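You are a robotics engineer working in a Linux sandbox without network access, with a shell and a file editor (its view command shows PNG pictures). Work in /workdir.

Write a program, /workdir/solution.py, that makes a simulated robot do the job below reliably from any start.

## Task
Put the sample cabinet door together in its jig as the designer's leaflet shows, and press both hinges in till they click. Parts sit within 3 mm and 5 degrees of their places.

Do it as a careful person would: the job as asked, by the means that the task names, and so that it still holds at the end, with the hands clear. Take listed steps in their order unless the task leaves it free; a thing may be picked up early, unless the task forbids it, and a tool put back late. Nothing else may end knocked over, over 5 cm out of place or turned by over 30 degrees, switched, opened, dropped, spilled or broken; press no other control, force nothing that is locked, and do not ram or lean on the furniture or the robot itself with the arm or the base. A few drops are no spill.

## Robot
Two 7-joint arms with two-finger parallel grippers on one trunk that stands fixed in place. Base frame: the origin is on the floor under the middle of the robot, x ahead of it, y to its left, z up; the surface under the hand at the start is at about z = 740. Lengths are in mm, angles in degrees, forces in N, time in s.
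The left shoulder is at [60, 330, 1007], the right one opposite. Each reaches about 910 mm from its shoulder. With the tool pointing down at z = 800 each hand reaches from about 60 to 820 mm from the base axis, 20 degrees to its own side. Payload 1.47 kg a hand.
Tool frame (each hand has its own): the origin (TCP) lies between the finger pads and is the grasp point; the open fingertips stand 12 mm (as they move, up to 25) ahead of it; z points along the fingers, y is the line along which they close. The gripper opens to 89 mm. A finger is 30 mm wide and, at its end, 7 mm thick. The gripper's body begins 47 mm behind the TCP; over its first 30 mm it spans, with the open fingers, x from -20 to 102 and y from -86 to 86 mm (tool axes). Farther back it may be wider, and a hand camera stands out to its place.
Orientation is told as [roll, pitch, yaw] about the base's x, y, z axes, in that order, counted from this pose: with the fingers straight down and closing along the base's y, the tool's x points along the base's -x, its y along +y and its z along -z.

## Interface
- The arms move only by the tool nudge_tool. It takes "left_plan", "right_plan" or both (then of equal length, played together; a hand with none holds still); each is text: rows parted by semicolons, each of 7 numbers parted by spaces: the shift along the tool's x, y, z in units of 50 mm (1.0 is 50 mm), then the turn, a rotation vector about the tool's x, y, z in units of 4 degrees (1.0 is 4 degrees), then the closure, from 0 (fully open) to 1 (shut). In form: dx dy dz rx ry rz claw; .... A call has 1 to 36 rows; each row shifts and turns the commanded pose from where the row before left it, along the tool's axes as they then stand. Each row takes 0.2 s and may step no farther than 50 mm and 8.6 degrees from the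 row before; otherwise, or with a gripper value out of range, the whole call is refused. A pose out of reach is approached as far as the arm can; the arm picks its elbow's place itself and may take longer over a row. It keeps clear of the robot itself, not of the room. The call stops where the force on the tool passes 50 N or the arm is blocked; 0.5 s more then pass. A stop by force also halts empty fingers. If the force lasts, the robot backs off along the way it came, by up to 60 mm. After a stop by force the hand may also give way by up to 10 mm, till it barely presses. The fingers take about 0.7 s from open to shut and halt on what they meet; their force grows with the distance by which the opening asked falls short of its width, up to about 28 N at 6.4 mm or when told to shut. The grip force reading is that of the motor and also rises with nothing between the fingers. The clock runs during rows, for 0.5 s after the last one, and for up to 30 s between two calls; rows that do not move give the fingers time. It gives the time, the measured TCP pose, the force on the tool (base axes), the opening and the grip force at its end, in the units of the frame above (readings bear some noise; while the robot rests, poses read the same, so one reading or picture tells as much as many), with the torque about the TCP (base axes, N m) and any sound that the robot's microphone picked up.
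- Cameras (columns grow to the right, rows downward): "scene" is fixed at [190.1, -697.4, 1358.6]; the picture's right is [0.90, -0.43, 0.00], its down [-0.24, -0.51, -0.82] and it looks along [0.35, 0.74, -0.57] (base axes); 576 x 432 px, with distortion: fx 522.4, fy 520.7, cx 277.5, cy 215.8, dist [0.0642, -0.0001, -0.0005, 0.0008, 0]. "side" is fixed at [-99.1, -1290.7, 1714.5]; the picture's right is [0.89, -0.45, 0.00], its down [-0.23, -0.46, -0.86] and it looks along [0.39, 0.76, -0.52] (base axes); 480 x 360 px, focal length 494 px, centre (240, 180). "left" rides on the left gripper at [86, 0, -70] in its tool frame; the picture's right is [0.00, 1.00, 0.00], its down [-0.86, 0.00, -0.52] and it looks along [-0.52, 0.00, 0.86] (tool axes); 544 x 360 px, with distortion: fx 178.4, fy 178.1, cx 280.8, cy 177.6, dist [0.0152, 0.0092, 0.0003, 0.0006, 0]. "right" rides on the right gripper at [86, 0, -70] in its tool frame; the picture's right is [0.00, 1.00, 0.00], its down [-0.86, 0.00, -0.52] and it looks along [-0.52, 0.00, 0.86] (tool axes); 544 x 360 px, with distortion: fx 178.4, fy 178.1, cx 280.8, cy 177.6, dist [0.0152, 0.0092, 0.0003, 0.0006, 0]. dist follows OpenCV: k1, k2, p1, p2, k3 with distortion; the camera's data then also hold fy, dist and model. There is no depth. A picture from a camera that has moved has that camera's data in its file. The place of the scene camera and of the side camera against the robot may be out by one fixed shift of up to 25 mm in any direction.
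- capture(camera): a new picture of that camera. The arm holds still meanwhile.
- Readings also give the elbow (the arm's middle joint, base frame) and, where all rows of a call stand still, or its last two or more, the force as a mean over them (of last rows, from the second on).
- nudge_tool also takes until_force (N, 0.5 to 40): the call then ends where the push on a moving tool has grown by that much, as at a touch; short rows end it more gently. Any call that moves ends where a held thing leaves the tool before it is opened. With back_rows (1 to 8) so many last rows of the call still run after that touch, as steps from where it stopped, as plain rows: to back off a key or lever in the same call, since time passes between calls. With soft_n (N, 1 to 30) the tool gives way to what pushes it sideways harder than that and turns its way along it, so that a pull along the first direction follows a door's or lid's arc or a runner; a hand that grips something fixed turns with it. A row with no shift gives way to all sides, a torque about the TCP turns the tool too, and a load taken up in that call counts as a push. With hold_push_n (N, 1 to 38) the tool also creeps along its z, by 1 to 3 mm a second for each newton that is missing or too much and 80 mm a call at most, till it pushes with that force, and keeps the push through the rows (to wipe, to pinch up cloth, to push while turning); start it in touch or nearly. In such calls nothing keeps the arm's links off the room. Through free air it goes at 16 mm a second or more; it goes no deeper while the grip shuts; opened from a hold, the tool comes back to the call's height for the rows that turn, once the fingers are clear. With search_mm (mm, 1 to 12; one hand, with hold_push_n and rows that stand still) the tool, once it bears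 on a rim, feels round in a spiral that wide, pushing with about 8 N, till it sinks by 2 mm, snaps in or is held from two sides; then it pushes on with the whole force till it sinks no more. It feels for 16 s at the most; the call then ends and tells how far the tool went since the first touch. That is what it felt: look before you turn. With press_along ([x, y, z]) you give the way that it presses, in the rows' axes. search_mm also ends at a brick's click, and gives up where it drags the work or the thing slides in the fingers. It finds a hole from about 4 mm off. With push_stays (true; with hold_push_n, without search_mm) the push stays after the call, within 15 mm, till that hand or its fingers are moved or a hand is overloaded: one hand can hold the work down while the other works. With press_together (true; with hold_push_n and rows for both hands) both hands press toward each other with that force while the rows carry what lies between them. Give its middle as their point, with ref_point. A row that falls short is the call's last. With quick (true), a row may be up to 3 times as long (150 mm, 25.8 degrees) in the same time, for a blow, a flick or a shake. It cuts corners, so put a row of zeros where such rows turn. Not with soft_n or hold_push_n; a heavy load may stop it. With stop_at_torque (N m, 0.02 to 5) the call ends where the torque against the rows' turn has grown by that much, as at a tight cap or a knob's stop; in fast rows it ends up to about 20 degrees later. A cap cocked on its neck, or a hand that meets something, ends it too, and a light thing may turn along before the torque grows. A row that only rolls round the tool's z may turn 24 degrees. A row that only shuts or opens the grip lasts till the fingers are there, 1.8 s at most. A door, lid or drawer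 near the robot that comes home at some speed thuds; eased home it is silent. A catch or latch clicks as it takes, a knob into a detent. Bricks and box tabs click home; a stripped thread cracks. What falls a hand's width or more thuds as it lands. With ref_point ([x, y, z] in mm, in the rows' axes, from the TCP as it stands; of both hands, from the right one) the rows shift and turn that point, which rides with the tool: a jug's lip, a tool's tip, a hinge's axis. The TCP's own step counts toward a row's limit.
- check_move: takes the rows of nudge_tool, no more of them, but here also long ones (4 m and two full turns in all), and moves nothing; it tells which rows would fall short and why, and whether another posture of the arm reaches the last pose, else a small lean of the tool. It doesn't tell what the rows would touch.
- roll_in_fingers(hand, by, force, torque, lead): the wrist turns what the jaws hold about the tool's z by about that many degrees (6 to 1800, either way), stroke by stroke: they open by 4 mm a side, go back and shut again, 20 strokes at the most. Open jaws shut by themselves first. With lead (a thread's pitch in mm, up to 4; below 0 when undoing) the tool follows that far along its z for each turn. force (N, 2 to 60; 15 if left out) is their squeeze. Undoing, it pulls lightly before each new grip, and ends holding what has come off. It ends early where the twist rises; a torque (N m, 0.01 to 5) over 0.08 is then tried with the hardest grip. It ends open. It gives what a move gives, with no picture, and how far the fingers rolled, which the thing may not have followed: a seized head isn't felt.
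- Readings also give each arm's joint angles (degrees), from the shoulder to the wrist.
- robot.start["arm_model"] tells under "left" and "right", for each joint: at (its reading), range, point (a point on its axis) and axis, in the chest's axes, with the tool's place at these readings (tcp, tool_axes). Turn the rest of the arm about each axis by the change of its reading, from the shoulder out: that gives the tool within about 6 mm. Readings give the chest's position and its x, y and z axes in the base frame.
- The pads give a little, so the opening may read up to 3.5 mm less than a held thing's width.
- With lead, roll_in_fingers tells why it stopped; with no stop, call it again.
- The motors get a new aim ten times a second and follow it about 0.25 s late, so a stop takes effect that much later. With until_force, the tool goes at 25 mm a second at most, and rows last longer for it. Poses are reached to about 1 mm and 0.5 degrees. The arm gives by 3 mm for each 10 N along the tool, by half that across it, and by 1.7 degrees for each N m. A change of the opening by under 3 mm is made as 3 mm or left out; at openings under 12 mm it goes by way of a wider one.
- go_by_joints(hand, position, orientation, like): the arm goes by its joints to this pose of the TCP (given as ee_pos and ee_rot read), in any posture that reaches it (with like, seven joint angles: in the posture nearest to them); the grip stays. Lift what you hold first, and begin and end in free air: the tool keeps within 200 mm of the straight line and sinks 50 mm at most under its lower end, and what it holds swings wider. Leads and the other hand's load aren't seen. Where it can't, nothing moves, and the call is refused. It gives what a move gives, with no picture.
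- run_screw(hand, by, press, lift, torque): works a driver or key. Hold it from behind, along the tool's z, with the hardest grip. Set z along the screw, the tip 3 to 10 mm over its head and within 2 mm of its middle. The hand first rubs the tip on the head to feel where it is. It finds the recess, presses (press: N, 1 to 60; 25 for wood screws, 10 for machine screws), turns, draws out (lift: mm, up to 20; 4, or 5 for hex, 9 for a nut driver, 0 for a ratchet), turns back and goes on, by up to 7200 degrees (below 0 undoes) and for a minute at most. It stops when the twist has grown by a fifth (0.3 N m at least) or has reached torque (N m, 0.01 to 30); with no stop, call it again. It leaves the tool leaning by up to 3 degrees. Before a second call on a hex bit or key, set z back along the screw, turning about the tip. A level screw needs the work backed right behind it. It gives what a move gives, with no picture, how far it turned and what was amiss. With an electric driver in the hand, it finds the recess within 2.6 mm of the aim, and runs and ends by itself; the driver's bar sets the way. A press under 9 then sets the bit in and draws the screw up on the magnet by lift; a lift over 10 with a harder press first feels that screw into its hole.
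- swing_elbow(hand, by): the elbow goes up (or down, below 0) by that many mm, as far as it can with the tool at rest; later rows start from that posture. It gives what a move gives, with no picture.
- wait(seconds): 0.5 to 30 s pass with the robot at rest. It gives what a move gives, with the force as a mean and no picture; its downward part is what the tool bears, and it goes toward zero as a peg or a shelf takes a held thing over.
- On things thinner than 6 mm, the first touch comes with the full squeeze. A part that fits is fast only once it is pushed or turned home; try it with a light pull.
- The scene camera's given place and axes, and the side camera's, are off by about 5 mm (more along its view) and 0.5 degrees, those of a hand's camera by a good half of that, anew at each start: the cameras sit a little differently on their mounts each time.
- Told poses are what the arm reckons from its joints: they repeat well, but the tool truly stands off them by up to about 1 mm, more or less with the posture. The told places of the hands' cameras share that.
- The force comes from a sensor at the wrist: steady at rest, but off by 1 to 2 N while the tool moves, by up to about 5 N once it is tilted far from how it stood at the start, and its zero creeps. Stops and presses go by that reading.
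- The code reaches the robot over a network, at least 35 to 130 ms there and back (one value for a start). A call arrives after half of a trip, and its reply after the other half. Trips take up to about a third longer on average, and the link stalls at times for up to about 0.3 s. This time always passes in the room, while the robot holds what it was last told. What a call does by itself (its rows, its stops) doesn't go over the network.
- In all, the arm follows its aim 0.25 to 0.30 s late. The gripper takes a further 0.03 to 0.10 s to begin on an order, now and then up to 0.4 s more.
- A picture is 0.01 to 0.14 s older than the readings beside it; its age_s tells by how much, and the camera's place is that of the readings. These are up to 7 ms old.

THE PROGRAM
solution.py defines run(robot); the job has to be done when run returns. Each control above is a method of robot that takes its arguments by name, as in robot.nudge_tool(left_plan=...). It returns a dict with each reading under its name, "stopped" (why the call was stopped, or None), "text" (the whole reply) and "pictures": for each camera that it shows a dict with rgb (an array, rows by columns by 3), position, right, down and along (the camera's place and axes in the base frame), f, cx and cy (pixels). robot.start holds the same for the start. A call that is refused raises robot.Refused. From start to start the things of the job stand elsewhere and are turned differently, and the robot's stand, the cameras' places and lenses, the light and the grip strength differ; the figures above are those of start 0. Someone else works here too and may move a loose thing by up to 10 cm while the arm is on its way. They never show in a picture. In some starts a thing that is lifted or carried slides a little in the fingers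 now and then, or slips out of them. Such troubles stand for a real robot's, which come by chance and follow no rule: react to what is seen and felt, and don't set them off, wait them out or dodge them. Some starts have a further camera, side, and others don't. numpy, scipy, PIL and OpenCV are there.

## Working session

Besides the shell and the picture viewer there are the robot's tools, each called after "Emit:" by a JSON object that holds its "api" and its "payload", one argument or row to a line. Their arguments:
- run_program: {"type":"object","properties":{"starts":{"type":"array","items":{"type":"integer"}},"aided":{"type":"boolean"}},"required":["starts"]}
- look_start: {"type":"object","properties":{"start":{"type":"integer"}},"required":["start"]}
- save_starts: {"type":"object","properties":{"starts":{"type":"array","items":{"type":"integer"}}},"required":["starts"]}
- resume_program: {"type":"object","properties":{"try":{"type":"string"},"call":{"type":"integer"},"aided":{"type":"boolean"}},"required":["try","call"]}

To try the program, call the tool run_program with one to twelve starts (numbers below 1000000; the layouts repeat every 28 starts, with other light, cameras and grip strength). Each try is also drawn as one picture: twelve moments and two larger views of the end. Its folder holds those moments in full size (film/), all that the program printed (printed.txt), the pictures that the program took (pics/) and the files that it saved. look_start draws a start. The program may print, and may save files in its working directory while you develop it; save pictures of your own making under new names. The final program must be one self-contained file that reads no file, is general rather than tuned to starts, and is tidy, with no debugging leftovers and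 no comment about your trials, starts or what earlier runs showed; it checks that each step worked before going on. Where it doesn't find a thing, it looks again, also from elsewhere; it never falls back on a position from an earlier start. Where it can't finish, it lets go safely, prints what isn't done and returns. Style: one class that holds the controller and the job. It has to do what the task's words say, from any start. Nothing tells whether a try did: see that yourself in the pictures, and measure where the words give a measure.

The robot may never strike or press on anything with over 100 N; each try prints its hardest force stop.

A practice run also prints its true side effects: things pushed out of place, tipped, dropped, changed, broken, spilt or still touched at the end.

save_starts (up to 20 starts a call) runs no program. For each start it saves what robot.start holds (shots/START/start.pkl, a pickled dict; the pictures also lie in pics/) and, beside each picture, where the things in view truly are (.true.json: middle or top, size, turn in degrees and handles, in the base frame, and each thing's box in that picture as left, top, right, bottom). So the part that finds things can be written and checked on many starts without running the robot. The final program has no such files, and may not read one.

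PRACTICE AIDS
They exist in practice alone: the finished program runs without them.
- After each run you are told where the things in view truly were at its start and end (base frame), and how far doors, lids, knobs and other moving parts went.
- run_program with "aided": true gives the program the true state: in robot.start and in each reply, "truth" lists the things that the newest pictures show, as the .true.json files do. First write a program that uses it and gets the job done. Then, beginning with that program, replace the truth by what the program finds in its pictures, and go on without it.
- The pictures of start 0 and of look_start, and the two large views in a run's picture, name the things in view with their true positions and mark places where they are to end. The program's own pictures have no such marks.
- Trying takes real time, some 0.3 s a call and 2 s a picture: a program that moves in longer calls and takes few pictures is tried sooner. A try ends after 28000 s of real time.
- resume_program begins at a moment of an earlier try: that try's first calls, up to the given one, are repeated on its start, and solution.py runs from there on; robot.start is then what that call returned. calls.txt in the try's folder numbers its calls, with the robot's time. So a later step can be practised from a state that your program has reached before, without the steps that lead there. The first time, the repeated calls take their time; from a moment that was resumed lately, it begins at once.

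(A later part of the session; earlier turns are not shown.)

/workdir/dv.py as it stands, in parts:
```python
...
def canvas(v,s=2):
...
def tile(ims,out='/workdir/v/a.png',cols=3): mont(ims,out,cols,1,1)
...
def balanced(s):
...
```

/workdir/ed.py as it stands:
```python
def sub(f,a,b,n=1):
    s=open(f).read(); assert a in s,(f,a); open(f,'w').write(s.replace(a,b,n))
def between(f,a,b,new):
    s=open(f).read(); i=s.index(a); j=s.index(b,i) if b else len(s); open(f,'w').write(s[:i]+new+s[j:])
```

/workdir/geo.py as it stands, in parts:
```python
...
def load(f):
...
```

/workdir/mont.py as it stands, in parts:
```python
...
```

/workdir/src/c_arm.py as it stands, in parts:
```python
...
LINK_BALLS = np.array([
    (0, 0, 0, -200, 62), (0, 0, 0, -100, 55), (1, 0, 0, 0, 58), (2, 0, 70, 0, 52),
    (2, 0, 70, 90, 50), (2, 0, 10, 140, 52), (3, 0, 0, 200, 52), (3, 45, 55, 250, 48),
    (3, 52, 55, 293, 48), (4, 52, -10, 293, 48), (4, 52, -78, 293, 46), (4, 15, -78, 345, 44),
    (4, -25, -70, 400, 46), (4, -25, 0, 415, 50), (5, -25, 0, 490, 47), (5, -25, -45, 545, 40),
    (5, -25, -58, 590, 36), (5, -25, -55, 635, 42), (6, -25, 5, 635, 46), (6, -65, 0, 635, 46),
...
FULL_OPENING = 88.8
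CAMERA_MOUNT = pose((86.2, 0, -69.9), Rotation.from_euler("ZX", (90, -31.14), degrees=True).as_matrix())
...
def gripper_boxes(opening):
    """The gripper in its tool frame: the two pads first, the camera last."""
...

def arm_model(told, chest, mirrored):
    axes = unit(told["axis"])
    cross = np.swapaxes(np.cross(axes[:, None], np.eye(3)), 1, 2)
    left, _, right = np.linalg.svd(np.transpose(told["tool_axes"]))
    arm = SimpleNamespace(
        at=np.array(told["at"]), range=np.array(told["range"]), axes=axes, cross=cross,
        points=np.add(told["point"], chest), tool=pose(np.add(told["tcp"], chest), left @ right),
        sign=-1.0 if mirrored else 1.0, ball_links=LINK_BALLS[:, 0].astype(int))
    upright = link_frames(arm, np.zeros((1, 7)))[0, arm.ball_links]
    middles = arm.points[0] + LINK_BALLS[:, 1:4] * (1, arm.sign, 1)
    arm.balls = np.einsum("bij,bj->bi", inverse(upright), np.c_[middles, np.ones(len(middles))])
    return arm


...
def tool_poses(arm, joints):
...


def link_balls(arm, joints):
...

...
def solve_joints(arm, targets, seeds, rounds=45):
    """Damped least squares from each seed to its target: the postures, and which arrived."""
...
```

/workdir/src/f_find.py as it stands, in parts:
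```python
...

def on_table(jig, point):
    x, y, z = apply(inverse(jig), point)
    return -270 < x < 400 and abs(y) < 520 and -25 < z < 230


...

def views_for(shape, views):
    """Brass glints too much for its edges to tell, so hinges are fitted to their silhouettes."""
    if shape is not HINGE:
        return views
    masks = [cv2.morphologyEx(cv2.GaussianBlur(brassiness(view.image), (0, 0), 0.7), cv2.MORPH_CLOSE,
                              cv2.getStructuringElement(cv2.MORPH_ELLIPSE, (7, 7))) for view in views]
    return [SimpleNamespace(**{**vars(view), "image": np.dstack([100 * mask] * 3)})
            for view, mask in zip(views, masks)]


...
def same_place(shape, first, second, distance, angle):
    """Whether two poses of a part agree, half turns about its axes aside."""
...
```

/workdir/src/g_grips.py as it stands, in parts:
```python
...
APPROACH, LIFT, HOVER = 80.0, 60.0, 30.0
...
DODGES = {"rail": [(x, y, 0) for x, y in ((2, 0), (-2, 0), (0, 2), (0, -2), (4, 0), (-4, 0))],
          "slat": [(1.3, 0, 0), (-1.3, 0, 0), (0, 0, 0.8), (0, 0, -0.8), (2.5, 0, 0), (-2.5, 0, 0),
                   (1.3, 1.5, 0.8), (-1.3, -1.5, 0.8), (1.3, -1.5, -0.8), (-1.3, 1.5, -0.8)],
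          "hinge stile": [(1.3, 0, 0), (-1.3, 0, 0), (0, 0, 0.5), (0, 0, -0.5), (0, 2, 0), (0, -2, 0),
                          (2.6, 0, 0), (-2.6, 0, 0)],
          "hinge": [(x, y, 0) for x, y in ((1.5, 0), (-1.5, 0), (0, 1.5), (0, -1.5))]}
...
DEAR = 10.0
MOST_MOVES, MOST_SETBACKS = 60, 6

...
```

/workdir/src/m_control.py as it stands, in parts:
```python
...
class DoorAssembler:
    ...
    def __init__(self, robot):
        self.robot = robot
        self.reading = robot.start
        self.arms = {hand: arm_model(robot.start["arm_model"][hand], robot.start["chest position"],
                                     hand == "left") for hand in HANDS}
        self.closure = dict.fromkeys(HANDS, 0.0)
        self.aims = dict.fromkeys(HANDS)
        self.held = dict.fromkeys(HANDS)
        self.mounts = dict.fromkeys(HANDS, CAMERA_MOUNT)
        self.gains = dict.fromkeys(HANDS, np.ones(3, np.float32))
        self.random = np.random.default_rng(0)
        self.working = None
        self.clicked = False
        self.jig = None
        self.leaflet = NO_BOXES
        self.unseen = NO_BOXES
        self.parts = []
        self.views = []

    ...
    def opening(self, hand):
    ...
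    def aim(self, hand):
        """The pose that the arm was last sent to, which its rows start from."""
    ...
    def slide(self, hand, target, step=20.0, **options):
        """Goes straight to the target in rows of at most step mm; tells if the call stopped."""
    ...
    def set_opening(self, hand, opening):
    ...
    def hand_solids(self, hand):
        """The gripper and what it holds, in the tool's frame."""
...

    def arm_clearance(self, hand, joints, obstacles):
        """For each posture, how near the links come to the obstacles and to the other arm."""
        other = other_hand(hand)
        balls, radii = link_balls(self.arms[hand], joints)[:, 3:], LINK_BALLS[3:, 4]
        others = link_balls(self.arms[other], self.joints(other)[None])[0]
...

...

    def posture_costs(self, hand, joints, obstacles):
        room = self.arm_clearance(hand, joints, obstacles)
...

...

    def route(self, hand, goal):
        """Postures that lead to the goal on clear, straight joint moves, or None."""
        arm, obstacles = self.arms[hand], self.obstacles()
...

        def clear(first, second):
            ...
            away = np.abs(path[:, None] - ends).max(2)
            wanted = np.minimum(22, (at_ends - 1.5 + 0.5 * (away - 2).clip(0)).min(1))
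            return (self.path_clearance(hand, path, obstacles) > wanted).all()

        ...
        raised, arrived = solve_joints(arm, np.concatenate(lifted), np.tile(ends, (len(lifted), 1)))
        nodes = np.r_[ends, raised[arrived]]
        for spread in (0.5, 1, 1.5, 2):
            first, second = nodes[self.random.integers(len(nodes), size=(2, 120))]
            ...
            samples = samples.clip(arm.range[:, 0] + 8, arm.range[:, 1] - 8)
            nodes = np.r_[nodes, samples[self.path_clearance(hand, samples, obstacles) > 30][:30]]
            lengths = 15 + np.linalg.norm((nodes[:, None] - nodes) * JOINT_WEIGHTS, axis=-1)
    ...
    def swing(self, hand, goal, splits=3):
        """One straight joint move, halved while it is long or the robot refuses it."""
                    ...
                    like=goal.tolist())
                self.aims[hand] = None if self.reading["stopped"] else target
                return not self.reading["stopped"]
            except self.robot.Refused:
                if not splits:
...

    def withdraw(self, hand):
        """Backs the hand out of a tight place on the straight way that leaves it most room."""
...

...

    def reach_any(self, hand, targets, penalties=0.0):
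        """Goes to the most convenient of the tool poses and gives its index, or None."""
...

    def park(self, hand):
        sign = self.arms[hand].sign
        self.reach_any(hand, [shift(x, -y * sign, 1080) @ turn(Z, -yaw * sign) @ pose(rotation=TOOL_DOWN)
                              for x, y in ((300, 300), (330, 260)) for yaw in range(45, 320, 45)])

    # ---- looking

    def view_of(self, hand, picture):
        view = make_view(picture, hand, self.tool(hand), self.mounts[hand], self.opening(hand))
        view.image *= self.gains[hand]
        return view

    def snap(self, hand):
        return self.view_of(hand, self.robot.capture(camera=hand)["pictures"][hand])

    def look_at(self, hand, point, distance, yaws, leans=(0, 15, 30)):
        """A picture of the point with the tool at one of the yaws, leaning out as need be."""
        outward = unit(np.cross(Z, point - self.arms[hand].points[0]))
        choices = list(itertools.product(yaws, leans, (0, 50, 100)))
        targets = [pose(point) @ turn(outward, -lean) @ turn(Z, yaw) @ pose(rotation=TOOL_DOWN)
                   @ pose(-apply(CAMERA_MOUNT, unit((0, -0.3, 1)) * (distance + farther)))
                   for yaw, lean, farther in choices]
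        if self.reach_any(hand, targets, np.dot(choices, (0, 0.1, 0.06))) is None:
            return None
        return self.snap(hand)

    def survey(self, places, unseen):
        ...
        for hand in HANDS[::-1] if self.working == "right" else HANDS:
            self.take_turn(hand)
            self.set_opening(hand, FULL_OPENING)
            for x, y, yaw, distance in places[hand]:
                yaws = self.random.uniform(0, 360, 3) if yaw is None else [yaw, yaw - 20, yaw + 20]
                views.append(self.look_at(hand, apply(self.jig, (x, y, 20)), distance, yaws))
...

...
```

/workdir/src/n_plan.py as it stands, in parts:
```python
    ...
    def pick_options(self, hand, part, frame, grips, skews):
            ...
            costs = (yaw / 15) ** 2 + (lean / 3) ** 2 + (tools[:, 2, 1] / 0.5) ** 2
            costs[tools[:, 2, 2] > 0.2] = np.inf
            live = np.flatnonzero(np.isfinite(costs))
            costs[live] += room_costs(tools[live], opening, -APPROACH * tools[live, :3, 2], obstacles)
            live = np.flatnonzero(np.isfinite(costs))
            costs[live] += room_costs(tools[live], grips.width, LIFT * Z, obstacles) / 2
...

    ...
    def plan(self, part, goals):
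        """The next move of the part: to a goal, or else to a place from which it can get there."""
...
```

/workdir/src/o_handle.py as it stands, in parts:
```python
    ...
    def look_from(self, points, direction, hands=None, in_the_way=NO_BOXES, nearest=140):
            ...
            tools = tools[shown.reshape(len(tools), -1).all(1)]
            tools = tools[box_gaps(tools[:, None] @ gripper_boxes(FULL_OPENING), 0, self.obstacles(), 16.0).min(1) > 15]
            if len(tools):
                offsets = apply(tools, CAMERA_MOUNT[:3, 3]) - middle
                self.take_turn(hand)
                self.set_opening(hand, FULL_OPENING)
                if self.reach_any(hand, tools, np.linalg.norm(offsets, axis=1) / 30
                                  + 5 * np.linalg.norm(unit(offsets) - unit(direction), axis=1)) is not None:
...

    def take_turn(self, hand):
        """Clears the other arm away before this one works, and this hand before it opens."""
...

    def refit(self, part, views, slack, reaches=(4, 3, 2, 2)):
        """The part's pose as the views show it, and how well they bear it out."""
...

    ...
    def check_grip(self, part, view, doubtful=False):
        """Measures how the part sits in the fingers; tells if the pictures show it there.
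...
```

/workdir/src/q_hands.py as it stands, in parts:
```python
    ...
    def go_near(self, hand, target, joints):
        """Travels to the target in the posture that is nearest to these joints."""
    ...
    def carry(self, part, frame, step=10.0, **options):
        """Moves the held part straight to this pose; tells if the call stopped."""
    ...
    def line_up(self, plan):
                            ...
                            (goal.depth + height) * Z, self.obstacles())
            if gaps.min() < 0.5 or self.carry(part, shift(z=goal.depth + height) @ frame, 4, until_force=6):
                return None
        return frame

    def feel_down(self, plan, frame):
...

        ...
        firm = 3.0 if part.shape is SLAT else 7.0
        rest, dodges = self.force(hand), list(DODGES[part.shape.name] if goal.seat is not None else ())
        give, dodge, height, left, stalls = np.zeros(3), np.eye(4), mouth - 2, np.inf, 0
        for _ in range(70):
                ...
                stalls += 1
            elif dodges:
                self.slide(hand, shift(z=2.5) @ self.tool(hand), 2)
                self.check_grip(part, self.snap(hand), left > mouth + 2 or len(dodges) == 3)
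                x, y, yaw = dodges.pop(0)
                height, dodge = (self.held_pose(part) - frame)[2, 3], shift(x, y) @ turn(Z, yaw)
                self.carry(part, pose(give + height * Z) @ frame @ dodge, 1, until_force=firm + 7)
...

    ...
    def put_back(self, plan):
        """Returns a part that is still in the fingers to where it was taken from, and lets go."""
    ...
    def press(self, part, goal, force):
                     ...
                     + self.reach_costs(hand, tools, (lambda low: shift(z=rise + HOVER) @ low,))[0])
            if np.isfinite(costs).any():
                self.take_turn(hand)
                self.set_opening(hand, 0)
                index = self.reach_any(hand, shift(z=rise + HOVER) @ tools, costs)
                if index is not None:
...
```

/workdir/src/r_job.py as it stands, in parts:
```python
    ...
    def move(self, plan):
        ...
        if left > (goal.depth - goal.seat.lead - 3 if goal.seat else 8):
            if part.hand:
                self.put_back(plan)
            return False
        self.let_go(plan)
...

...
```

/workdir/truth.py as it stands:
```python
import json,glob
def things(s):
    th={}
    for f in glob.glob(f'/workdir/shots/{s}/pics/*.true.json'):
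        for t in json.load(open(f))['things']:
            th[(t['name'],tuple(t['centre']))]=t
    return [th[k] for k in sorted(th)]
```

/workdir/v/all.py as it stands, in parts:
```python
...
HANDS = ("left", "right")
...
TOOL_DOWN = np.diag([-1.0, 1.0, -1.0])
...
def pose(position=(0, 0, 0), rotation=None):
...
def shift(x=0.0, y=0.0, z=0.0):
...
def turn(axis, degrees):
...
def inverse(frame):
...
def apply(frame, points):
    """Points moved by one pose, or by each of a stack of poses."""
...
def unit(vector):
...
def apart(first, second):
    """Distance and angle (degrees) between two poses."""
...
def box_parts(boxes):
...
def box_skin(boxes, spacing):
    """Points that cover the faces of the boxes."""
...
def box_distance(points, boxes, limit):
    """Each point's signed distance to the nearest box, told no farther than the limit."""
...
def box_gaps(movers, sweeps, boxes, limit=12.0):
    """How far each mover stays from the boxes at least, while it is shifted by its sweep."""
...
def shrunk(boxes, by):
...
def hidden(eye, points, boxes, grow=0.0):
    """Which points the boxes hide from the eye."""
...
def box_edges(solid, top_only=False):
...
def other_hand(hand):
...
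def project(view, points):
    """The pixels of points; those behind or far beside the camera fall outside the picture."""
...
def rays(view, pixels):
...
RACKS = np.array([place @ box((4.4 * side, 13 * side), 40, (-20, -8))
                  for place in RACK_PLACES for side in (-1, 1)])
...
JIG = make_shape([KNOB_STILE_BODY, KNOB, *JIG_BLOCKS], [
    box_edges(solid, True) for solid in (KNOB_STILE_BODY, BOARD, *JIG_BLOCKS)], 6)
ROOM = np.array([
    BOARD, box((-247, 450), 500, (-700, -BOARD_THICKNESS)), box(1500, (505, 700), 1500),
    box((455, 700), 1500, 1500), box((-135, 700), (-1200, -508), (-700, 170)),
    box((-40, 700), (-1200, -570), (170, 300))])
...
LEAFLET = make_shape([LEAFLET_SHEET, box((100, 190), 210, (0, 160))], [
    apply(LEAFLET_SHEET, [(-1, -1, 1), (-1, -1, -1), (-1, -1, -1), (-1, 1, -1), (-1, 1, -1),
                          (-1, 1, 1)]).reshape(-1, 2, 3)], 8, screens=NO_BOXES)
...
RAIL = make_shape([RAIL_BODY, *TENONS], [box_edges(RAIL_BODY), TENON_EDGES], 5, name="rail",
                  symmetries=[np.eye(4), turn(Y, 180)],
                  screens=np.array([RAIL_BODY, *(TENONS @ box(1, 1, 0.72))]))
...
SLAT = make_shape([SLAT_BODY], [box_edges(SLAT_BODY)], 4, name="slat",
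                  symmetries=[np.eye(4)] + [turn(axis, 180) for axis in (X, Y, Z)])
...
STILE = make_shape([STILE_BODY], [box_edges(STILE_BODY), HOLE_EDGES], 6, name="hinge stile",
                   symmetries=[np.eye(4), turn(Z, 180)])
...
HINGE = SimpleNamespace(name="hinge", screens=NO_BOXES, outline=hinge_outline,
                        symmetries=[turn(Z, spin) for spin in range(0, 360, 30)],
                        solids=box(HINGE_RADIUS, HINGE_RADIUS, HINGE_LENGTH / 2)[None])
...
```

View /workdir/v/a.png

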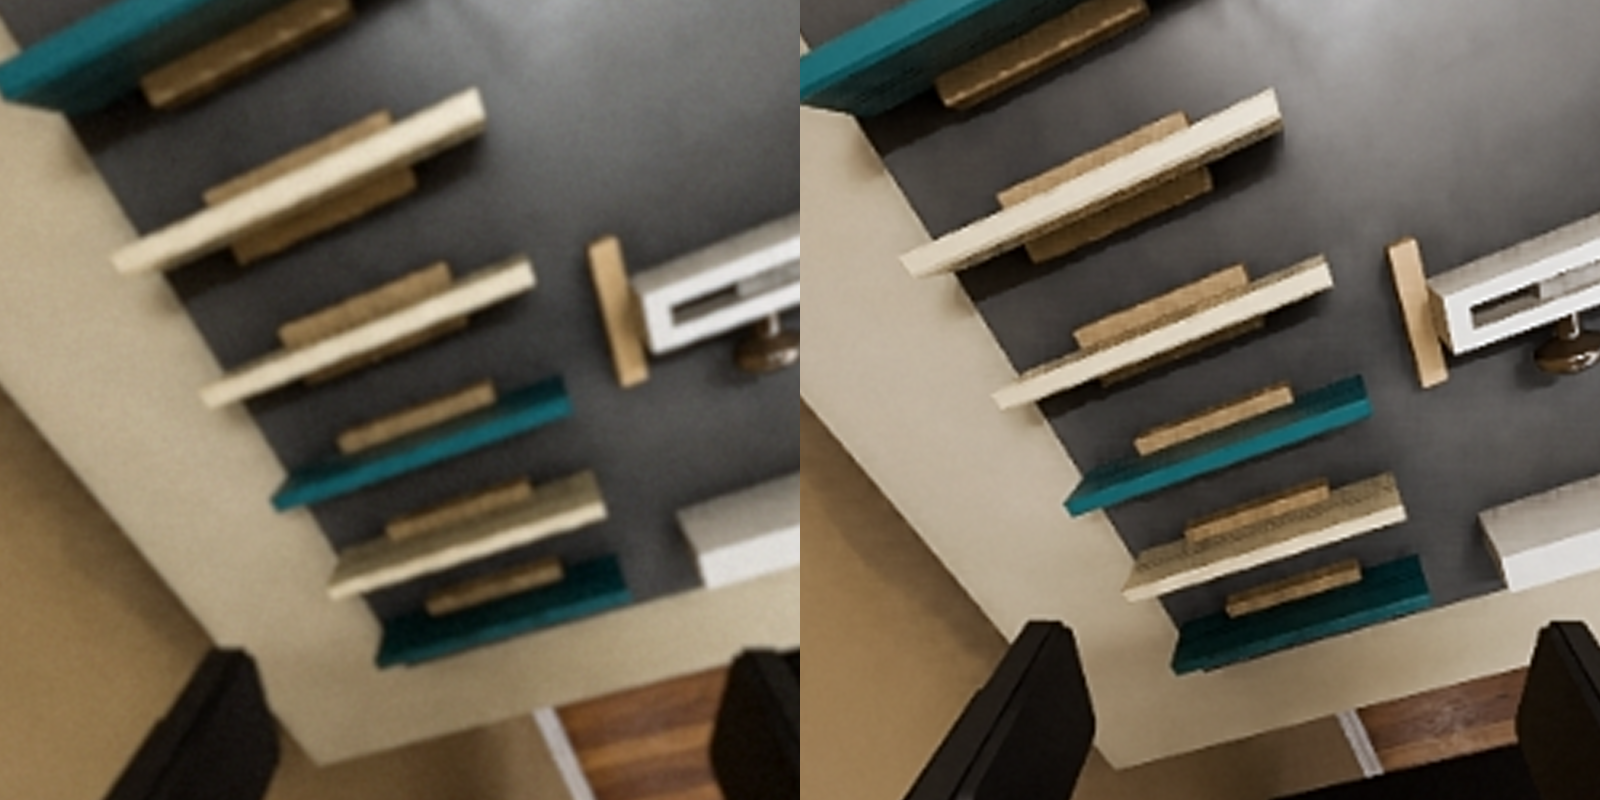

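```bash
cd /workdir && cp -r src /tmp/src_022 && cat > e1.py <<'E'
from ed import *
f='src/c_arm.py'
sub(f,'''def arm_model(told''','''def gripper_sweep(first, last):
    """The room that the gripper needs while its opening goes from one width to another."""
    openings = np.linspace(first, last, 2 + int(abs(last - first) / 30))
    return np.concatenate([gripper_boxes(opening)[:10] for opening in openings[1:]] + [gripper_boxes(first)])


def arm_model(told''')
f='src/m_control.py'
sub(f,'''        self.working = None
''','''        self.trails = {hand: [] for hand in HANDS}
        self.rests = dict.fromkeys(HANDS)
        self.working = None
        self.failed_grasps = []
''')
between(f,'    def arm_clearance','    def posture_costs','''    def other_arm(self, hand):
        """The balls and boxes of the other arm, as it will stand while this one works."""
        other = other_hand(hand)
        arm, joints = self.arms[other], self.joints(other)
        if self.working == other and not self.held[other] and self.rests[other] is not None:
            joints = self.rests[other]
        return link_balls(arm, joints[None])[0], tool_poses(arm, joints[None]) @ self.hand_solids(other)

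    def arm_clearance(self, hand, joints, obstacles):
        """For each posture, how near the links come to the obstacles and to the other arm."""
        balls, radii = link_balls(self.arms[hand], joints)[:, 3:], LINK_BALLS[3:, 4]
        others, other_gripper = self.other_arm(hand)
        gaps = np.linalg.norm(balls[:, :, None] - others, axis=-1) - LINK_BALLS[:, 4] - 10
        distances = box_distance(balls, np.concatenate([obstacles, other_gripper]), 100)
        return (np.minimum(distances, gaps.min(2)) - radii).min(1)

    def path_clearance(self, hand, joints, obstacles, gripper=None):
        """The same for the whole arm with its gripper and load."""
        arm, (others, other_gripper) = self.arms[hand], self.other_arm(hand)
        skin = box_skin(self.hand_solids(hand) if gripper is None else gripper, 20)
        skin = apply(tool_poses(arm, joints), skin)
        balls = np.concatenate([link_balls(arm, joints)[:, :15], others[None].repeat(len(joints), 0)], 1)
        gaps = (np.linalg.norm(skin[:, ::7, None] - balls[:, None], axis=-1)
                - np.r_[LINK_BALLS[:15, 4], LINK_BALLS[:, 4]] - 10)
        return np.min([box_distance(skin, np.concatenate([obstacles, other_gripper]), 40).min(1),
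                       gaps.min((1, 2)), self.arm_clearance(hand, joints, obstacles)], axis=0)

''')
sub(f,'''    def route(self, hand, goal):
        """Postures that lead to the goal on clear, straight joint moves, or None."""''','''    def route(self, hand, goal, margin):
        """Postures that lead to the goal on straight joint moves that keep the margin, or None."""''')
sub(f,'np.minimum(22, (at_ends','np.minimum(margin, (at_ends')
sub(f,'''        nodes = np.r_[ends, raised[arrived]]
''','''        nodes = np.concatenate([ends, raised[arrived], np.reshape(self.trails[hand][-8:], (-1, 7))])
''')
sub(f,'''obstacles) > 30][:30]]''','''obstacles) > margin + 8][:30]]''')
sub(f,'''                self.aims[hand] = None if self.reading["stopped"] else target
''','''                self.aims[hand] = None if self.reading["stopped"] else target
                self.trails[hand].append(goal)
''')
between(f,'    def withdraw','    def reach_any','''    def withdraw(self, hand, opening=None):
        """Backs the hand out of a tight place on the straight way that leaves it most room.

        Tells if the fingers then have room to go to the opening.
        """
        tool, obstacles, lengths = self.aim(hand), self.obstacles(), np.arange(0, 201, 8.0)
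        needed = None if opening is None else gripper_sweep(self.opening(hand), opening)
        if self.path_clearance(hand, self.joints(hand)[None], obstacles, needed)[0] > 15:
            return True
        ways = []
        for way in unit([Z, Z - tool[:3, 2], -tool[:3, 2], Z - X]):
            tools = np.array([pose(way * length) @ tool for length in lengths])
            joints, arrived = solve_joints(self.arms[hand], tools, np.tile(self.joints(hand), (len(tools), 1)))
            room = np.where(arrived, self.path_clearance(hand, joints, obstacles), -99)
            gained = room if needed is None else self.path_clearance(hand, joints, obstacles, needed)
            merit = gained.clip(max=24) - 6 * (room[0] - np.minimum.accumulate(room)) - lengths / 40
            ways.append((merit.max(), gained[merit.argmax()], tools[merit.argmax()]))
        _, gained, target = max(ways, key=lambda way: way[0])
        if apart(tool, target)[0] > 1 and self.slide(hand, target, 10):
            return False
        return gained > 3

    def travel(self, hand, goal):
        """Takes the arm to a posture through free air; tells if it arrived."""
        self.withdraw(hand)
        route = self.route(hand, goal, 22) or self.route(hand, goal, 10)
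        return route is not None and all(self.swing(hand, posture) for posture in route)

''')
between(f,'    def park','    # ---- looking','''    def park(self, hand):
        """Takes the arm up and out of the other one's way; tells if it got there."""
        sign = self.arms[hand].sign
        rests = [shift(x, -y * sign, z) @ turn(Z, -yaw * sign) @ pose(rotation=TOOL_DOWN)
                 for x, y, z in ((290, 300, 1180), (330, 260, 1160)) for yaw in range(45, 320, 45)]
        if self.reach_any(hand, rests) is None:
            return False
        self.rests[hand] = self.joints(hand)
        return True

    def make_ready(self, hand, opening):
        """Parks the other arm and sets the fingers where they have room; tells if that worked."""
        other = other_hand(hand)
        if not self.held[other]:
            if self.working != hand:
                self.working = other
                if not self.park(other):
                    return False
            self.working = hand
        if abs(opening - self.opening(hand)) > 2:
            if not (self.withdraw(hand, opening) or self.park(hand)):
                return False
            self.set_opening(hand, opening)
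        return True

''')
sub(f,'''            self.take_turn(hand)
            self.set_opening(hand, FULL_OPENING)
            for x, y, yaw, distance in places[hand]:''','''            for x, y, yaw, distance in places[hand] if self.make_ready(hand, FULL_OPENING) else ():''')
f='src/o_handle.py'
sub(f,'''            tools = tools[box_gaps(tools[:, None] @ gripper_boxes(FULL_OPENING), 0, self.obstacles(), 16.0).min(1) > 15]
            if len(tools):
                offsets = apply(tools, CAMERA_MOUNT[:3, 3]) - middle
                self.take_turn(hand)
                self.set_opening(hand, FULL_OPENING)
''','''            tools = tools[box_gaps(tools[:, None] @ gripper_sweep(FULL_OPENING, 0), 0, self.obstacles(), 16.0).min(1) > 15]
            if len(tools) and self.make_ready(hand, FULL_OPENING):
                offsets = apply(tools, CAMERA_MOUNT[:3, 3]) - middle
''')
between(f,'    def take_turn','    def refit','')
f='src/q_hands.py'
sub(f,'''        self.take_turn(hand)
        self.set_opening(hand, plan.opening)
        if not self.go_near(hand, grasp @ shift(z=-APPROACH), plan.pick_joints):
''','''        if not (self.make_ready(hand, plan.opening)
                and self.go_near(hand, grasp @ shift(z=-APPROACH), plan.pick_joints)):
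''')
sub(f,'''            if np.isfinite(costs).any():
                self.take_turn(hand)
                self.set_opening(hand, 0)
''','''            if np.isfinite(costs).any() and self.make_ready(hand, 0):
''')
sub(f,'''            if gaps.min() < 0.5 or self.carry(part, shift(z=goal.depth + height) @ frame, 4, until_force=6):
''','''            if (goal.seat and gaps.min() < 0.5) or self.carry(part, shift(z=goal.depth + height) @ frame, 4, until_force=6):
''')
sub(f,'''            elif dodges:
                self.slide(hand, shift(z=2.5) @ self.tool(hand), 2)
                self.check_grip(part, self.snap(hand), left > mouth + 2 or len(dodges) == 3)
                x, y, yaw = dodges.pop(0)
''','''            elif tried < (len(dodges) if left > mouth - 6 else min(2, len(dodges))):
                self.slide(hand, shift(z=2.5) @ self.tool(hand), 2)
                if left > mouth - 6:
                    self.check_grip(part, self.snap(hand), left > mouth + 2 or tried == len(dodges) - 3)
                (x, y, yaw), tried = dodges[tried], tried + 1
''')
sub(f,'''list(DODGES[part.shape.name] if goal.seat is not None else ())
        give, dodge, height, left, stalls = np.zeros(3), np.eye(4), mouth - 2, np.inf, 0''','''DODGES[part.shape.name] if goal.seat else []
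        give, dodge, height, left, stalls, tried = np.zeros(3), np.eye(4), mouth - 2, np.inf, 0, 0''')
f='src/n_plan.py'
sub(f,'''            costs[tools[:, 2, 2] > 0.2] = np.inf
''','''            costs[tools[:, 2, 2] > 0.2] = np.inf
            for failed in self.failed_grasps:
                costs += 3 * np.exp(-(((tools - failed)[:, :3] / (0.3, 0.3, 0.3, 20)) ** 2).sum((1, 2)))
''')
f='src/r_job.py'
sub(f,'''            if part.hand:
                self.put_back(plan)
''','''            self.failed_grasps.append(plan.grasp)
            if part.hand:
                self.put_back(plan)
''')
sub('src/g_grips.py','MOST_MOVES, MOST_SETBACKS = 60, 6','MOST_MOVES, MOST_SETBACKS = 80, 14')
E
python3 e1.py && grep -n "take_turn" src/*.py t*.py; cat t3.py | head -40
```

```text
import time; t0=time.time()
exec(open('dv.py').read())
import sys,copy
SH={'rail':RAIL,'slat':SLAT,'hinge':HINGE,'hinge stile':STILE}
def setup(s):
    A=DoorAssembler(Fake(s)); A.jig=J=balanced(s)[1]; L,P=pickle.load(open(f'v/parts{s}.pkl','rb')); A.leaflet=L@LEAFLET.solids
    A.note=lambda *a,**k:None
    A.views=[]
    A.parts=[SimpleNamespace(shape=SH[n],pose=lying_flat(r,J) if n=='hinge' else r,hand=None,name=t,seat=None,pressed=False,signs=np.zeros(2),views=[],handy=False) for n,r,t in P]
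    A.reading=dict(A.reading)
    for h in HANDS:
        sg=A.arms[h].sign; T=shift(300,-300*sg,1080)@turn(Z,-90*sg)@pose(rotation=TOOL_DOWN)
        q,c=A.postures(h,[T],A.obstacles()); A.reading[h+'_joint angles']=q[0]; A.reading[h+'_ee_pos']=T[:3,3]; A.reading[h+'_ee_rot']=[0,0,-90*sg]
    return A
def pickcost(A,part):
    out=[]
    for skews in SKEWS:
        best=np.inf
        for hand in HANDS:
            for grips in GRIPS[part.shape.name]:
                picks=A.pick_options(hand,part,part.pose,grips,skews)
                wanted=np.isfinite([p.costs for p in picks]).any(0)
                c=A.add_reach(hand,picks,wanted,(lambda t:t@shift(z=-APPROACH),lambda t:shift(z=LIFT)@t))[0]+grips.costs
                best=min(best,c.min())
        out.append(best)
        if best<6: break
    return min(out)
def ghost(A,seats): return [SimpleNamespace(shape=q.shape,pose=A.jig@q.frame,hand=None,seat=q) for q in seats]
if __name__=='__main__':
  for s in map(int,sys.argv[1:]):
    A=setup(s); R=[]; P=A.parts
    for p in P:
        if p.shape is SLAT: continue
        A.parts=P; now=pickcost(A,p)
        A.parts=[q for q in P if q is p or q.shape is not RAIL]; bare=pickcost(A,p)
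        step=min(q.step for q in SEATS if q.shape is p.shape)
        A.parts=ghost(A,[q for q in SEATS if q.step<max(step,1)])+[q for q in P if q is p or min(z.step for z in SEATS if z.shape is q.shape)>=max(step,1)]
        later=pickcost(A,p)
        if max(now,later)>7: R.append('%s%s %.0f/%.0f/%.0f'%(p.shape.name[-5:],apply(inverse(A.jig),p.pose[:3,3]).round().astype(int),now,bare,later))
    print(s,len(P),*R,sep=' | ',flush=True)
```

```bash
cd /workdir && cat t1.py; cat > e2.py <<'E'
from ed import *
f='src/f_find.py'
sub(f,'''def on_table(jig, point):
    x, y, z = apply(inverse(jig), point)
    return -270 < x < 400 and abs(y) < 520 and -25 < z < 230
''','''def on_table(jig, points):
    x, y, z = np.moveaxis(apply(inverse(jig), points), -1, 0)
    return (-270 < x) & (x < 400) & (np.abs(y) < 520) & (-25 < z) & (z < 270)


def could_rest(jig, shape, frames):
    """Whether a part could rest at such a pose: low over the table, or else on the door."""
    solids = inverse(jig) @ frames @ shape.solids[0]
    middle, extent = solids[..., :3, 3], np.abs(solids[..., :3, :3]).sum(-1)
    on_door = (np.abs(middle[..., :2]) - extent[..., :2] < (20, 210)).all(-1)
    return on_table(jig, frames[..., :3, 3]) & (on_door | (middle[..., 2] - extent[..., 2] < 50))
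''')
sub(f,'''def views_for(shape, views):''','''def picture_lines(views):
    """The straight edges in the pictures, each as its camera's place and the rays to its ends."""
    detector, eyes, ends = cv2.createLineSegmentDetector(), [], []
    for view, channel in itertools.product(views, (0, 2)):
        found = detector.detect((15 * np.sqrt(view.image[..., channel].clip(0, 280))).astype(np.uint8))[0]
        found = np.zeros((0, 2, 2)) if found is None else found.reshape(-1, 2, 2)
        found = found[np.linalg.norm(found[:, 0] - found[:, 1], axis=1) > 18]
        if len(found):
            eye, sights = view.camera[:3, 3], rays(view, found).reshape(-1, 2, 3)
            ends.append(sights[~hidden(eye, eye + 300 * sights.mean(1), view.gripper, 2)])
            eyes.append(np.tile(eye, (len(ends[-1]), 1)))
    eyes, ends = np.concatenate(eyes), np.concatenate(ends)
    axes = unit([np.cross(ends[:, 0], ends[:, 1]), ends[:, 1] - ends[:, 0], ends.sum(1)])
    return SimpleNamespace(eyes=eyes, ends=ends, axes=axes, levels=(axes * eyes).sum(-1),
                           spans=(axes[1] * ends[:, 1]).sum(1) / (axes[2] * ends[:, 1]).sum(1))


def line_cover(segments, lines):
    """For each segment in space, by about how many of the pictures' lines it is borne out."""
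    cover = np.zeros(len(segments))
    for first in range(0, len(segments), 500):
        batch = segments[first:first + 500]
        off = np.abs(batch @ lines.axes[0].T - lines.levels[0]).max(1)
        segment, line = np.nonzero(off < 2.5)
        along, ahead = (np.einsum("nei,ni->ne", batch[segment] - lines.eyes[line, None], lines.axes[axis, line])
                        for axis in (1, 2))
        low, high = np.sort(along / ahead.clip(1), axis=1).T
        span = lines.spans[line]
        shared = (np.minimum(high, span) - np.maximum(low, -span)) / (np.maximum(high, span) - np.minimum(low, -span))
        np.add.at(cover, first + segment, shared.clip(0) * (1 - off[segment, line] / 3))
    return cover


def space_lines(lines, length, jig, solids):
    """Segments in free space, up to that long, on which the lines of several pictures agree."""
    segments = []
    for eye, ends in zip(lines.eyes, lines.ends):
        facing = ends @ lines.axes[0].T
        depths = (lines.levels[0] - lines.axes[0] @ eye) / np.where(np.abs(facing) > 0.1, facing, np.inf)
        found = eye + depths.T[(depths > 60).all(0), :, None] * ends
        found = found[np.abs(np.linalg.norm(found[:, 0] - found[:, 1], axis=1) / length - 0.75) < 0.32]
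        found = found[on_table(jig, found).all(1)]
        if len(found):
            cover = line_cover(found, lines) * (box_distance(found.mean(1), solids, 5) > 4)
            segments.append((cover.max(), found[cover.argmax()]))
    kept = []
    for cover, segment in sorted(segments, key=lambda pair: -pair[0]):
        if cover > 1.5 and all(np.linalg.norm(segment.mean(0) - other.mean(0)) > 5 for other in kept):
            kept.append(segment)
    return kept[:40]


def line_guesses(views, shape, jig, solids):
    """Poses that lay a long edge of the part on a segment in space, best borne out first."""
    half, lines, guesses = box_parts(shape.solids[0])[2], picture_lines(views), []
    long = half.argmax()
    edges = box_edges(shape.solids[0])
    edges = edges[edges[:, 0, long] != edges[:, 1, long]]
    rolls = np.array([turn(np.eye(3)[long], roll) @ pose(-edge.mean(0)) for roll in range(0, 360, 5) for edge in edges[:2]])
    for start, end in space_lines(lines, 2 * half[long], jig, solids):
        along = unit(end - start)
        rotation = Rotation.align_vectors(along, np.eye(3)[long])[0].as_matrix()
        frames = np.concatenate([pose(middle, rotation) @ rolls
                                 for middle in (start + half[long] * along, end - half[long] * along)])
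        frames = frames[could_rest(jig, shape, frames) & (box_gaps(frames @ shrunk(shape.solids[0], 3), 0, solids, 1.0) > 0)]
        cover = line_cover(apply(frames, edges.reshape(-1, 3)).reshape(-1, 2, 3), lines)
        cover = np.sqrt(cover).reshape(len(frames), len(edges)).sum(1)
        for _ in range(min(2, len(frames))):
            guesses.append((cover.max(), frames[cover.argmax()]))
            cover[same_place(shape, frames, guesses[-1][1], 10, 15)] = 0
    return [frame for _, frame in sorted(guesses, key=lambda guess: -guess[0])]


def views_for(shape, views):''')
E
python3 e2.py; cat > t8.py <<'E'
exec(open('dv.py').read())
import sys
SH={'rail':RAIL,'slat':SLAT,'hinge':HINGE,'hinge stile':STILE}
for s in map(int,sys.argv[1:]):
    V,J,C=balanced(s); L,P=pickle.load(open(f'v/parts{s}.pkl','rb'))
    base=np.concatenate([J@ROOM[:2],J@JIG.solids,J@RACKS,shift(x=10)@L@LEAFLET.solids]); out=[]
    for i,(n,r,t) in enumerate(P):
        if n=='hinge' or (n=='slat' and i%3): continue
        sol=np.concatenate([base]+[q@SH[m].solids for k,(m,q,_) in enumerate(P) if k!=i])
        t0=time.time(); G=line_guesses(V,SH[n],J,sol)
        hit=[k for k,g in enumerate(G) if same_place(SH[n],g,r,12,13)]
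        out.append('%s %s/%d %.1fs'%(n[:5],hit[:1],len(G),time.time()-t0))
    print(s,*out,sep=' | ',flush=True)
E
python3 t8.py 0 3 4 9
```

```text
exec(open('dv.py').read())
import sys
for s in map(int,sys.argv[1:]):
    V,J,C=balanced(s); t0=time.time()
    L=find_leaflet(V,J); print(s,end='')
    so=np.concatenate([J@np.concatenate([JIG.solids,RACKS,ROOM[:2]]),L@LEAFLET.solids]); P=[]
    for shape,n,name,exp in ((STILE,1,'hinge stile',()),(SLAT,6,'slat',J@RACK_PLACES),(RAIL,3,'rail',()),(HINGE,2,'barrel',())):
        R=find_parts(V,shape,n,J,so,exp); T=[t for t in things(s) if name in t['name']]
        so=np.concatenate([so]+[r@shape.solids for r in R])
        if len(R)<n: print(' MISSING',name,end='')
        P+=[(shape,r,min(T,key=lambda t:np.linalg.norm(r[:3,3]-t['centre']))) for r in R]
    pickle.dump((L,[(p[0].name,p[1],p[2]['name']) for p in P]),open(f'v/parts{s}.pkl','wb'))
    for shape,r,t in P:
        o=so[np.linalg.norm(so[:,:3,3]-r[:3,3],axis=1)>0.01]; d=np.linalg.norm(r[:3,3]-t['centre'])
        if shape is RAIL: print(' |',t['name'][0],sum(groove_signs(v,r,o) for v in V).round(1),end='')
        if shape is HINGE: print(' | H %.2f/%.1f'%(likelihood(views_for(HINGE,V),shape,r,o),d),'%.2f'%r[2,2],sum(screw_signs(v,r,o) for v in V).round(1),end='')
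        elif d>2.2: print(' | FAR',t['name'],d.round(1),end='')
    print()
0 | hinge [0]/78 7.6s | slat []/76 32.9s | slat []/76 30.9s | rail [3]/80 37.3s | rail []/80 37.8s | rail [8]/80 36.9s
3 | hinge [0]/80 6.7s | slat []/80 26.2s | slat []/80 25.4s | rail [30]/80 30.4s | rail [0]/80 31.6s | rail [0]/80 30.4s
4 | hinge [0]/80 7.6s | slat []/78 29.3s | slat []/78 28.9s | rail [0]/80 30.1s | rail [0]/80 29.7s | rail [0]/80 32.1s
Still running in the background as job /tmp/bash_jobs.1000/59a6bab06f41 (pid 6526).
```

```bash
cd /workdir && cat /tmp/bash_jobs.1000/59a6bab06f41/stdout | tail -5; cat /tmp/bash_jobs.1000/59a6bab06f41/rc 2>/dev/null; grep -n "def line_guesses\|def could_rest\|def make_ready" src/*.py; ps aux | grep python | head
```

```text
    print()
0 | hinge [0]/78 7.6s | slat []/76 32.9s | slat []/76 30.9s | rail [3]/80 37.3s | rail []/80 37.8s | rail [8]/80 36.9s
3 | hinge [0]/80 6.7s | slat []/80 26.2s | slat []/80 25.4s | rail [30]/80 30.4s | rail [0]/80 31.6s | rail [0]/80 30.4s
4 | hinge [0]/80 7.6s | slat []/78 29.3s | slat []/78 28.9s | rail [0]/80 30.1s | rail [0]/80 29.7s | rail [0]/80 32.1s
9 | hinge [0]/80 6.8s | slat []/78 28.3s | slat []/78 28.2s | rail [5]/80 32.5s | rail [1]/80 31.3s | rail []/80 32.4s
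0
src/f_find.py:81:def could_rest(jig, shape, frames):
src/f_find.py:229:def line_guesses(views, shape, jig, solids):
src/m_control.py:270:    def make_ready(self, hand, opening):
agent     6668  0.0  0.0   4320  2632 ?        S    14:53   0:00 grep python
```

```bash
cd /workdir && cat > t7.py <<'E'
exec(open('dv.py').read())
SH={'rail':RAIL,'slat':SLAT,'hinge':HINGE,'hinge stile':STILE}
s=4
V,J,C=balanced(s); L,P=pickle.load(open(f'v/parts{s}.pkl','rb'))
lines=picture_lines(V); print(len(lines.eyes))
ims=[]
for v in [v for v in V if v.hand=='left'][1:5]:
    im=canvas(v,1.4 if 0 else 1)
    im=cv2.resize(im,None,fx=1.5,fy=1.5)
    m=np.linalg.norm(lines.eyes-v.camera[:3,3],axis=1)<1
    for e in lines.ends[m]:
        p=((project(v,v.camera[:3,3]+100*e)+.5)*1.5-.5).round().astype(int); cv2.line(im,tuple(p[0]),tuple(p[1]),(0,0,255),1)
    ims.append(im)
tile(ims,cols=2)
for n,r,t in P:
    if n=='slat':
        E=box_edges(SLAT.solids[0]); E=E[E[:,0,1]!=E[:,1,1]]
        print(line_cover(apply(r,E.reshape(-1,3)).reshape(-1,2,3),lines))
E
python3 t7.py
```

```text
2680
[1.06 2.68 0.82 2.19]
[0.   6.76 0.46 3.55]
[0.13 2.68 1.14 1.74]
[0.   2.77 0.14 4.68]
[0.   1.44 0.3  4.78]
[0.79 1.23 0.5  0.88]
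```

View /workdir/v/a.png

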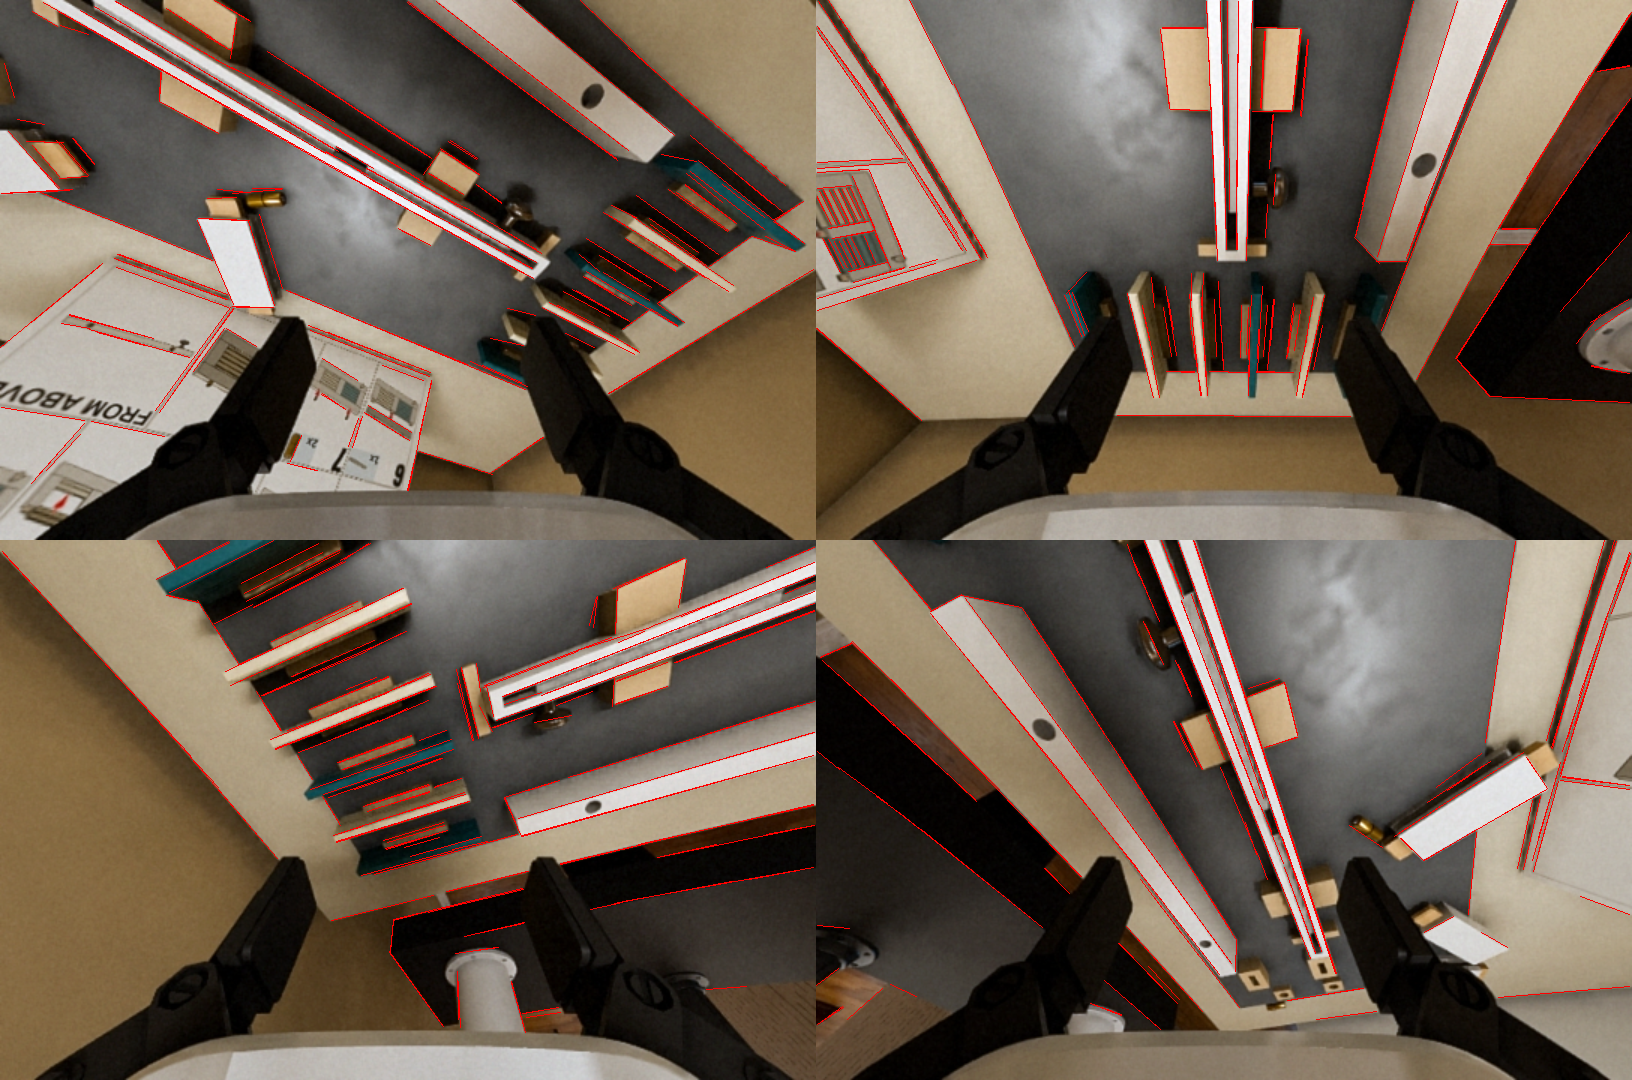

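```bash
cd /workdir && cat > e2.py <<'E'
from ed import *
f='src/f_find.py'
between(f,'def picture_lines','def line_cover','''def unexplained_lines(view, jig, solids):
    """Rays to both ends of the straight edges over the table that are no edges of the solids."""
    detector, eye = cv2.createLineSegmentDetector(), view.camera[:3, 3]
    found = [detector.detect((15 * np.sqrt(view.image[..., channel].clip(0, 280))).astype(np.uint8))[0]
             for channel in (0, 2)]
    pixels = np.concatenate([lines.reshape(-1, 2, 2) for lines in found if lines is not None])
    ends = rays(view, pixels[np.linalg.norm(pixels[:, 0] - pixels[:, 1], axis=1) > 18]).reshape(-1, 2, 3)
    middles = unit(ends.sum(1))
    spots = eye + middles * ((jig[2, 3] + 40 - eye[2]) / middles[:, 2:].clip(max=-0.01))
    known = unit(np.concatenate([box_edges(solid) for solid in solids]) - eye)
    normals = unit(np.cross(known[:, 0], known[:, 1]))
    on_edge = ((np.abs(ends @ normals.T).max(1) * view.focal[0] < 1.5)
               & (middles @ np.cross(normals, known[:, 0]).T > 0) & (middles @ np.cross(known[:, 1], normals).T > 0))
    large = solids[box_parts(solids)[2].max(1) > 150]
    return ends[on_table(jig, spots) & ~on_edge.any(1) & ~hidden(eye, spots, np.concatenate([view.gripper, large]), 1)]


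def picture_lines(views, jig, solids):
    """The unexplained lines of all the views, each with axes across it, along it and toward it."""
    ends = [unexplained_lines(view, jig, solids) for view in views]
    eyes = np.repeat([view.camera[:3, 3] for view in views], list(map(len, ends)), axis=0)
    ends = np.concatenate(ends)
    axes = unit([np.cross(ends[:, 0], ends[:, 1]), ends[:, 1] - ends[:, 0], ends.sum(1)])
    return SimpleNamespace(eyes=eyes, ends=ends, axes=axes, levels=(axes * eyes).sum(-1),
                           spans=(axes[1] * ends[:, 1]).sum(1) / (axes[2] * ends[:, 1]).sum(1))


''')
sub(f,'picture_lines(views), []','picture_lines(views, jig, solids), []')
sub(f,"if cover > 1.5 and all","if cover > 1.2 and all")
sub('t8.py',"out.append('%s %s/%d %.1fs'%(n[:5],hit[:1],len(G),time.time()-t0))","out.append('%s %s/%d %d %.1fs'%(n[:5],hit[:1],len(G),len(picture_lines(V,J,sol).eyes),time.time()-t0))")
E
python3 e2.py; (python3 t8.py 0 3 & python3 t8.py 4 9; wait)
```

```text
4 | hinge [0]/76 922 1.3s | slat []/76 818 2.5s | slat []/76 819 2.4s | rail [0]/80 888 2.9s | rail [0]/78 862 2.8s | rail [0]/76 891 2.8s
0 | hinge [0]/78 947 1.5s | slat []/74 830 2.5s | slat []/74 825 2.6s | rail [3]/80 885 3.0s | rail []/80 890 3.0s | rail [11]/80 905 3.4s
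3 | hinge [0]/76 857 1.4s | slat []/80 767 2.3s | slat []/80 764 2.1s | rail [20]/76 831 2.5s | rail [0]/76 818 2.7s | rail [0]/76 834 2.8s
9 | hinge [0]/78 979 1.5s | slat []/78 867 2.4s | slat []/78 865 2.4s | rail [2]/80 940 3.2s | rail [2]/80 923 3.0s | rail [17]/78 935 3.0s
```

```bash
cd /workdir && cat > t7.py <<'E'
exec(open('dv.py').read())
SH={'rail':RAIL,'slat':SLAT,'hinge':HINGE,'hinge stile':STILE}
s=4
V,J,C=balanced(s); L,P=pickle.load(open(f'v/parts{s}.pkl','rb'))
base=np.concatenate([J@ROOM[:2],J@JIG.solids,J@RACKS,shift(x=10)@L@LEAFLET.solids]); i=3
sol=np.concatenate([base]+[q@SH[m].solids for k,(m,q,_) in enumerate(P) if k!=i])
lines=picture_lines(V,J,sol); print(len(lines.eyes)); print(P[i][0],inverse(J)@P[i][1])
ims=[]
for v in V[2:14:3]:
    im=cv2.resize(canvas(v,1),None,fx=1.4,fy=1.4)
    m=np.linalg.norm(lines.eyes-v.camera[:3,3],axis=1)<1
    for e in lines.ends[m]:
        p=((project(v,v.camera[:3,3]+100*e)+.5)*1.4-.5).round().astype(int); cv2.line(im,tuple(p[0]),tuple(p[1]),(0,0,255),1)
    ims.append(im)
tile(ims,cols=2)
S=np.array(space_lines(lines,146,J,sol))
for g,c in list(zip(S,line_cover(S,lines)))[:16]: print(apply(inverse(J),g).round().ravel(),c.round(1))
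E=box_edges(SLAT.solids[0]); E=E[E[:,0,1]!=E[:,1,1]]
print(line_cover(apply(P[i][1],E.reshape(-1,3)).reshape(-1,2,3),lines))
E
python3 t7.py
```

```text
818
slat [[  1.    -0.     0.01 -21.77]
 [  0.     1.    -0.   310.12]
 [ -0.01   0.     1.    18.89]
 [  0.     0.     0.     1.  ]]
[ 240.  -51.   -1.  240. -190.   -1.] 10.5
[ 241.  -73.   -1.  241. -190.   -1.] 10.4
[ 239.  -38.    1.  239. -193.    0.] 9.2
[ 242.  -35.   -1.  242. -189.   -2.] 9.0
[-30. -94.   3. -29.  58.   5.] 8.5
[-30. -99.   3. -29.  50.   6.] 8.3
[-30. -56.   5. -30.  50.   5.] 7.5
[-30. -73.   4. -29.  13.   4.] 6.9
[ 231. -195.    5.  230.  -54.    6.] 6.9
[ 234. -188.   -3.  238.  -59.   -6.] 6.8
[ 234. -187.   -4.  236.  -77.   -5.] 6.7
[280. -66.  63. 246. -66.   5.] 6.6
[ 229. -173.    6.  230.  -94.    6.] 6.6
[-30. -89.   5. -30. -18.   3.] 6.2
[-29. -89.   4. -29.  17.   5.] 6.0
[260. -53.  24. 269.  34.  39.] 5.9
[0.   0.77 0.08 0.21]
```

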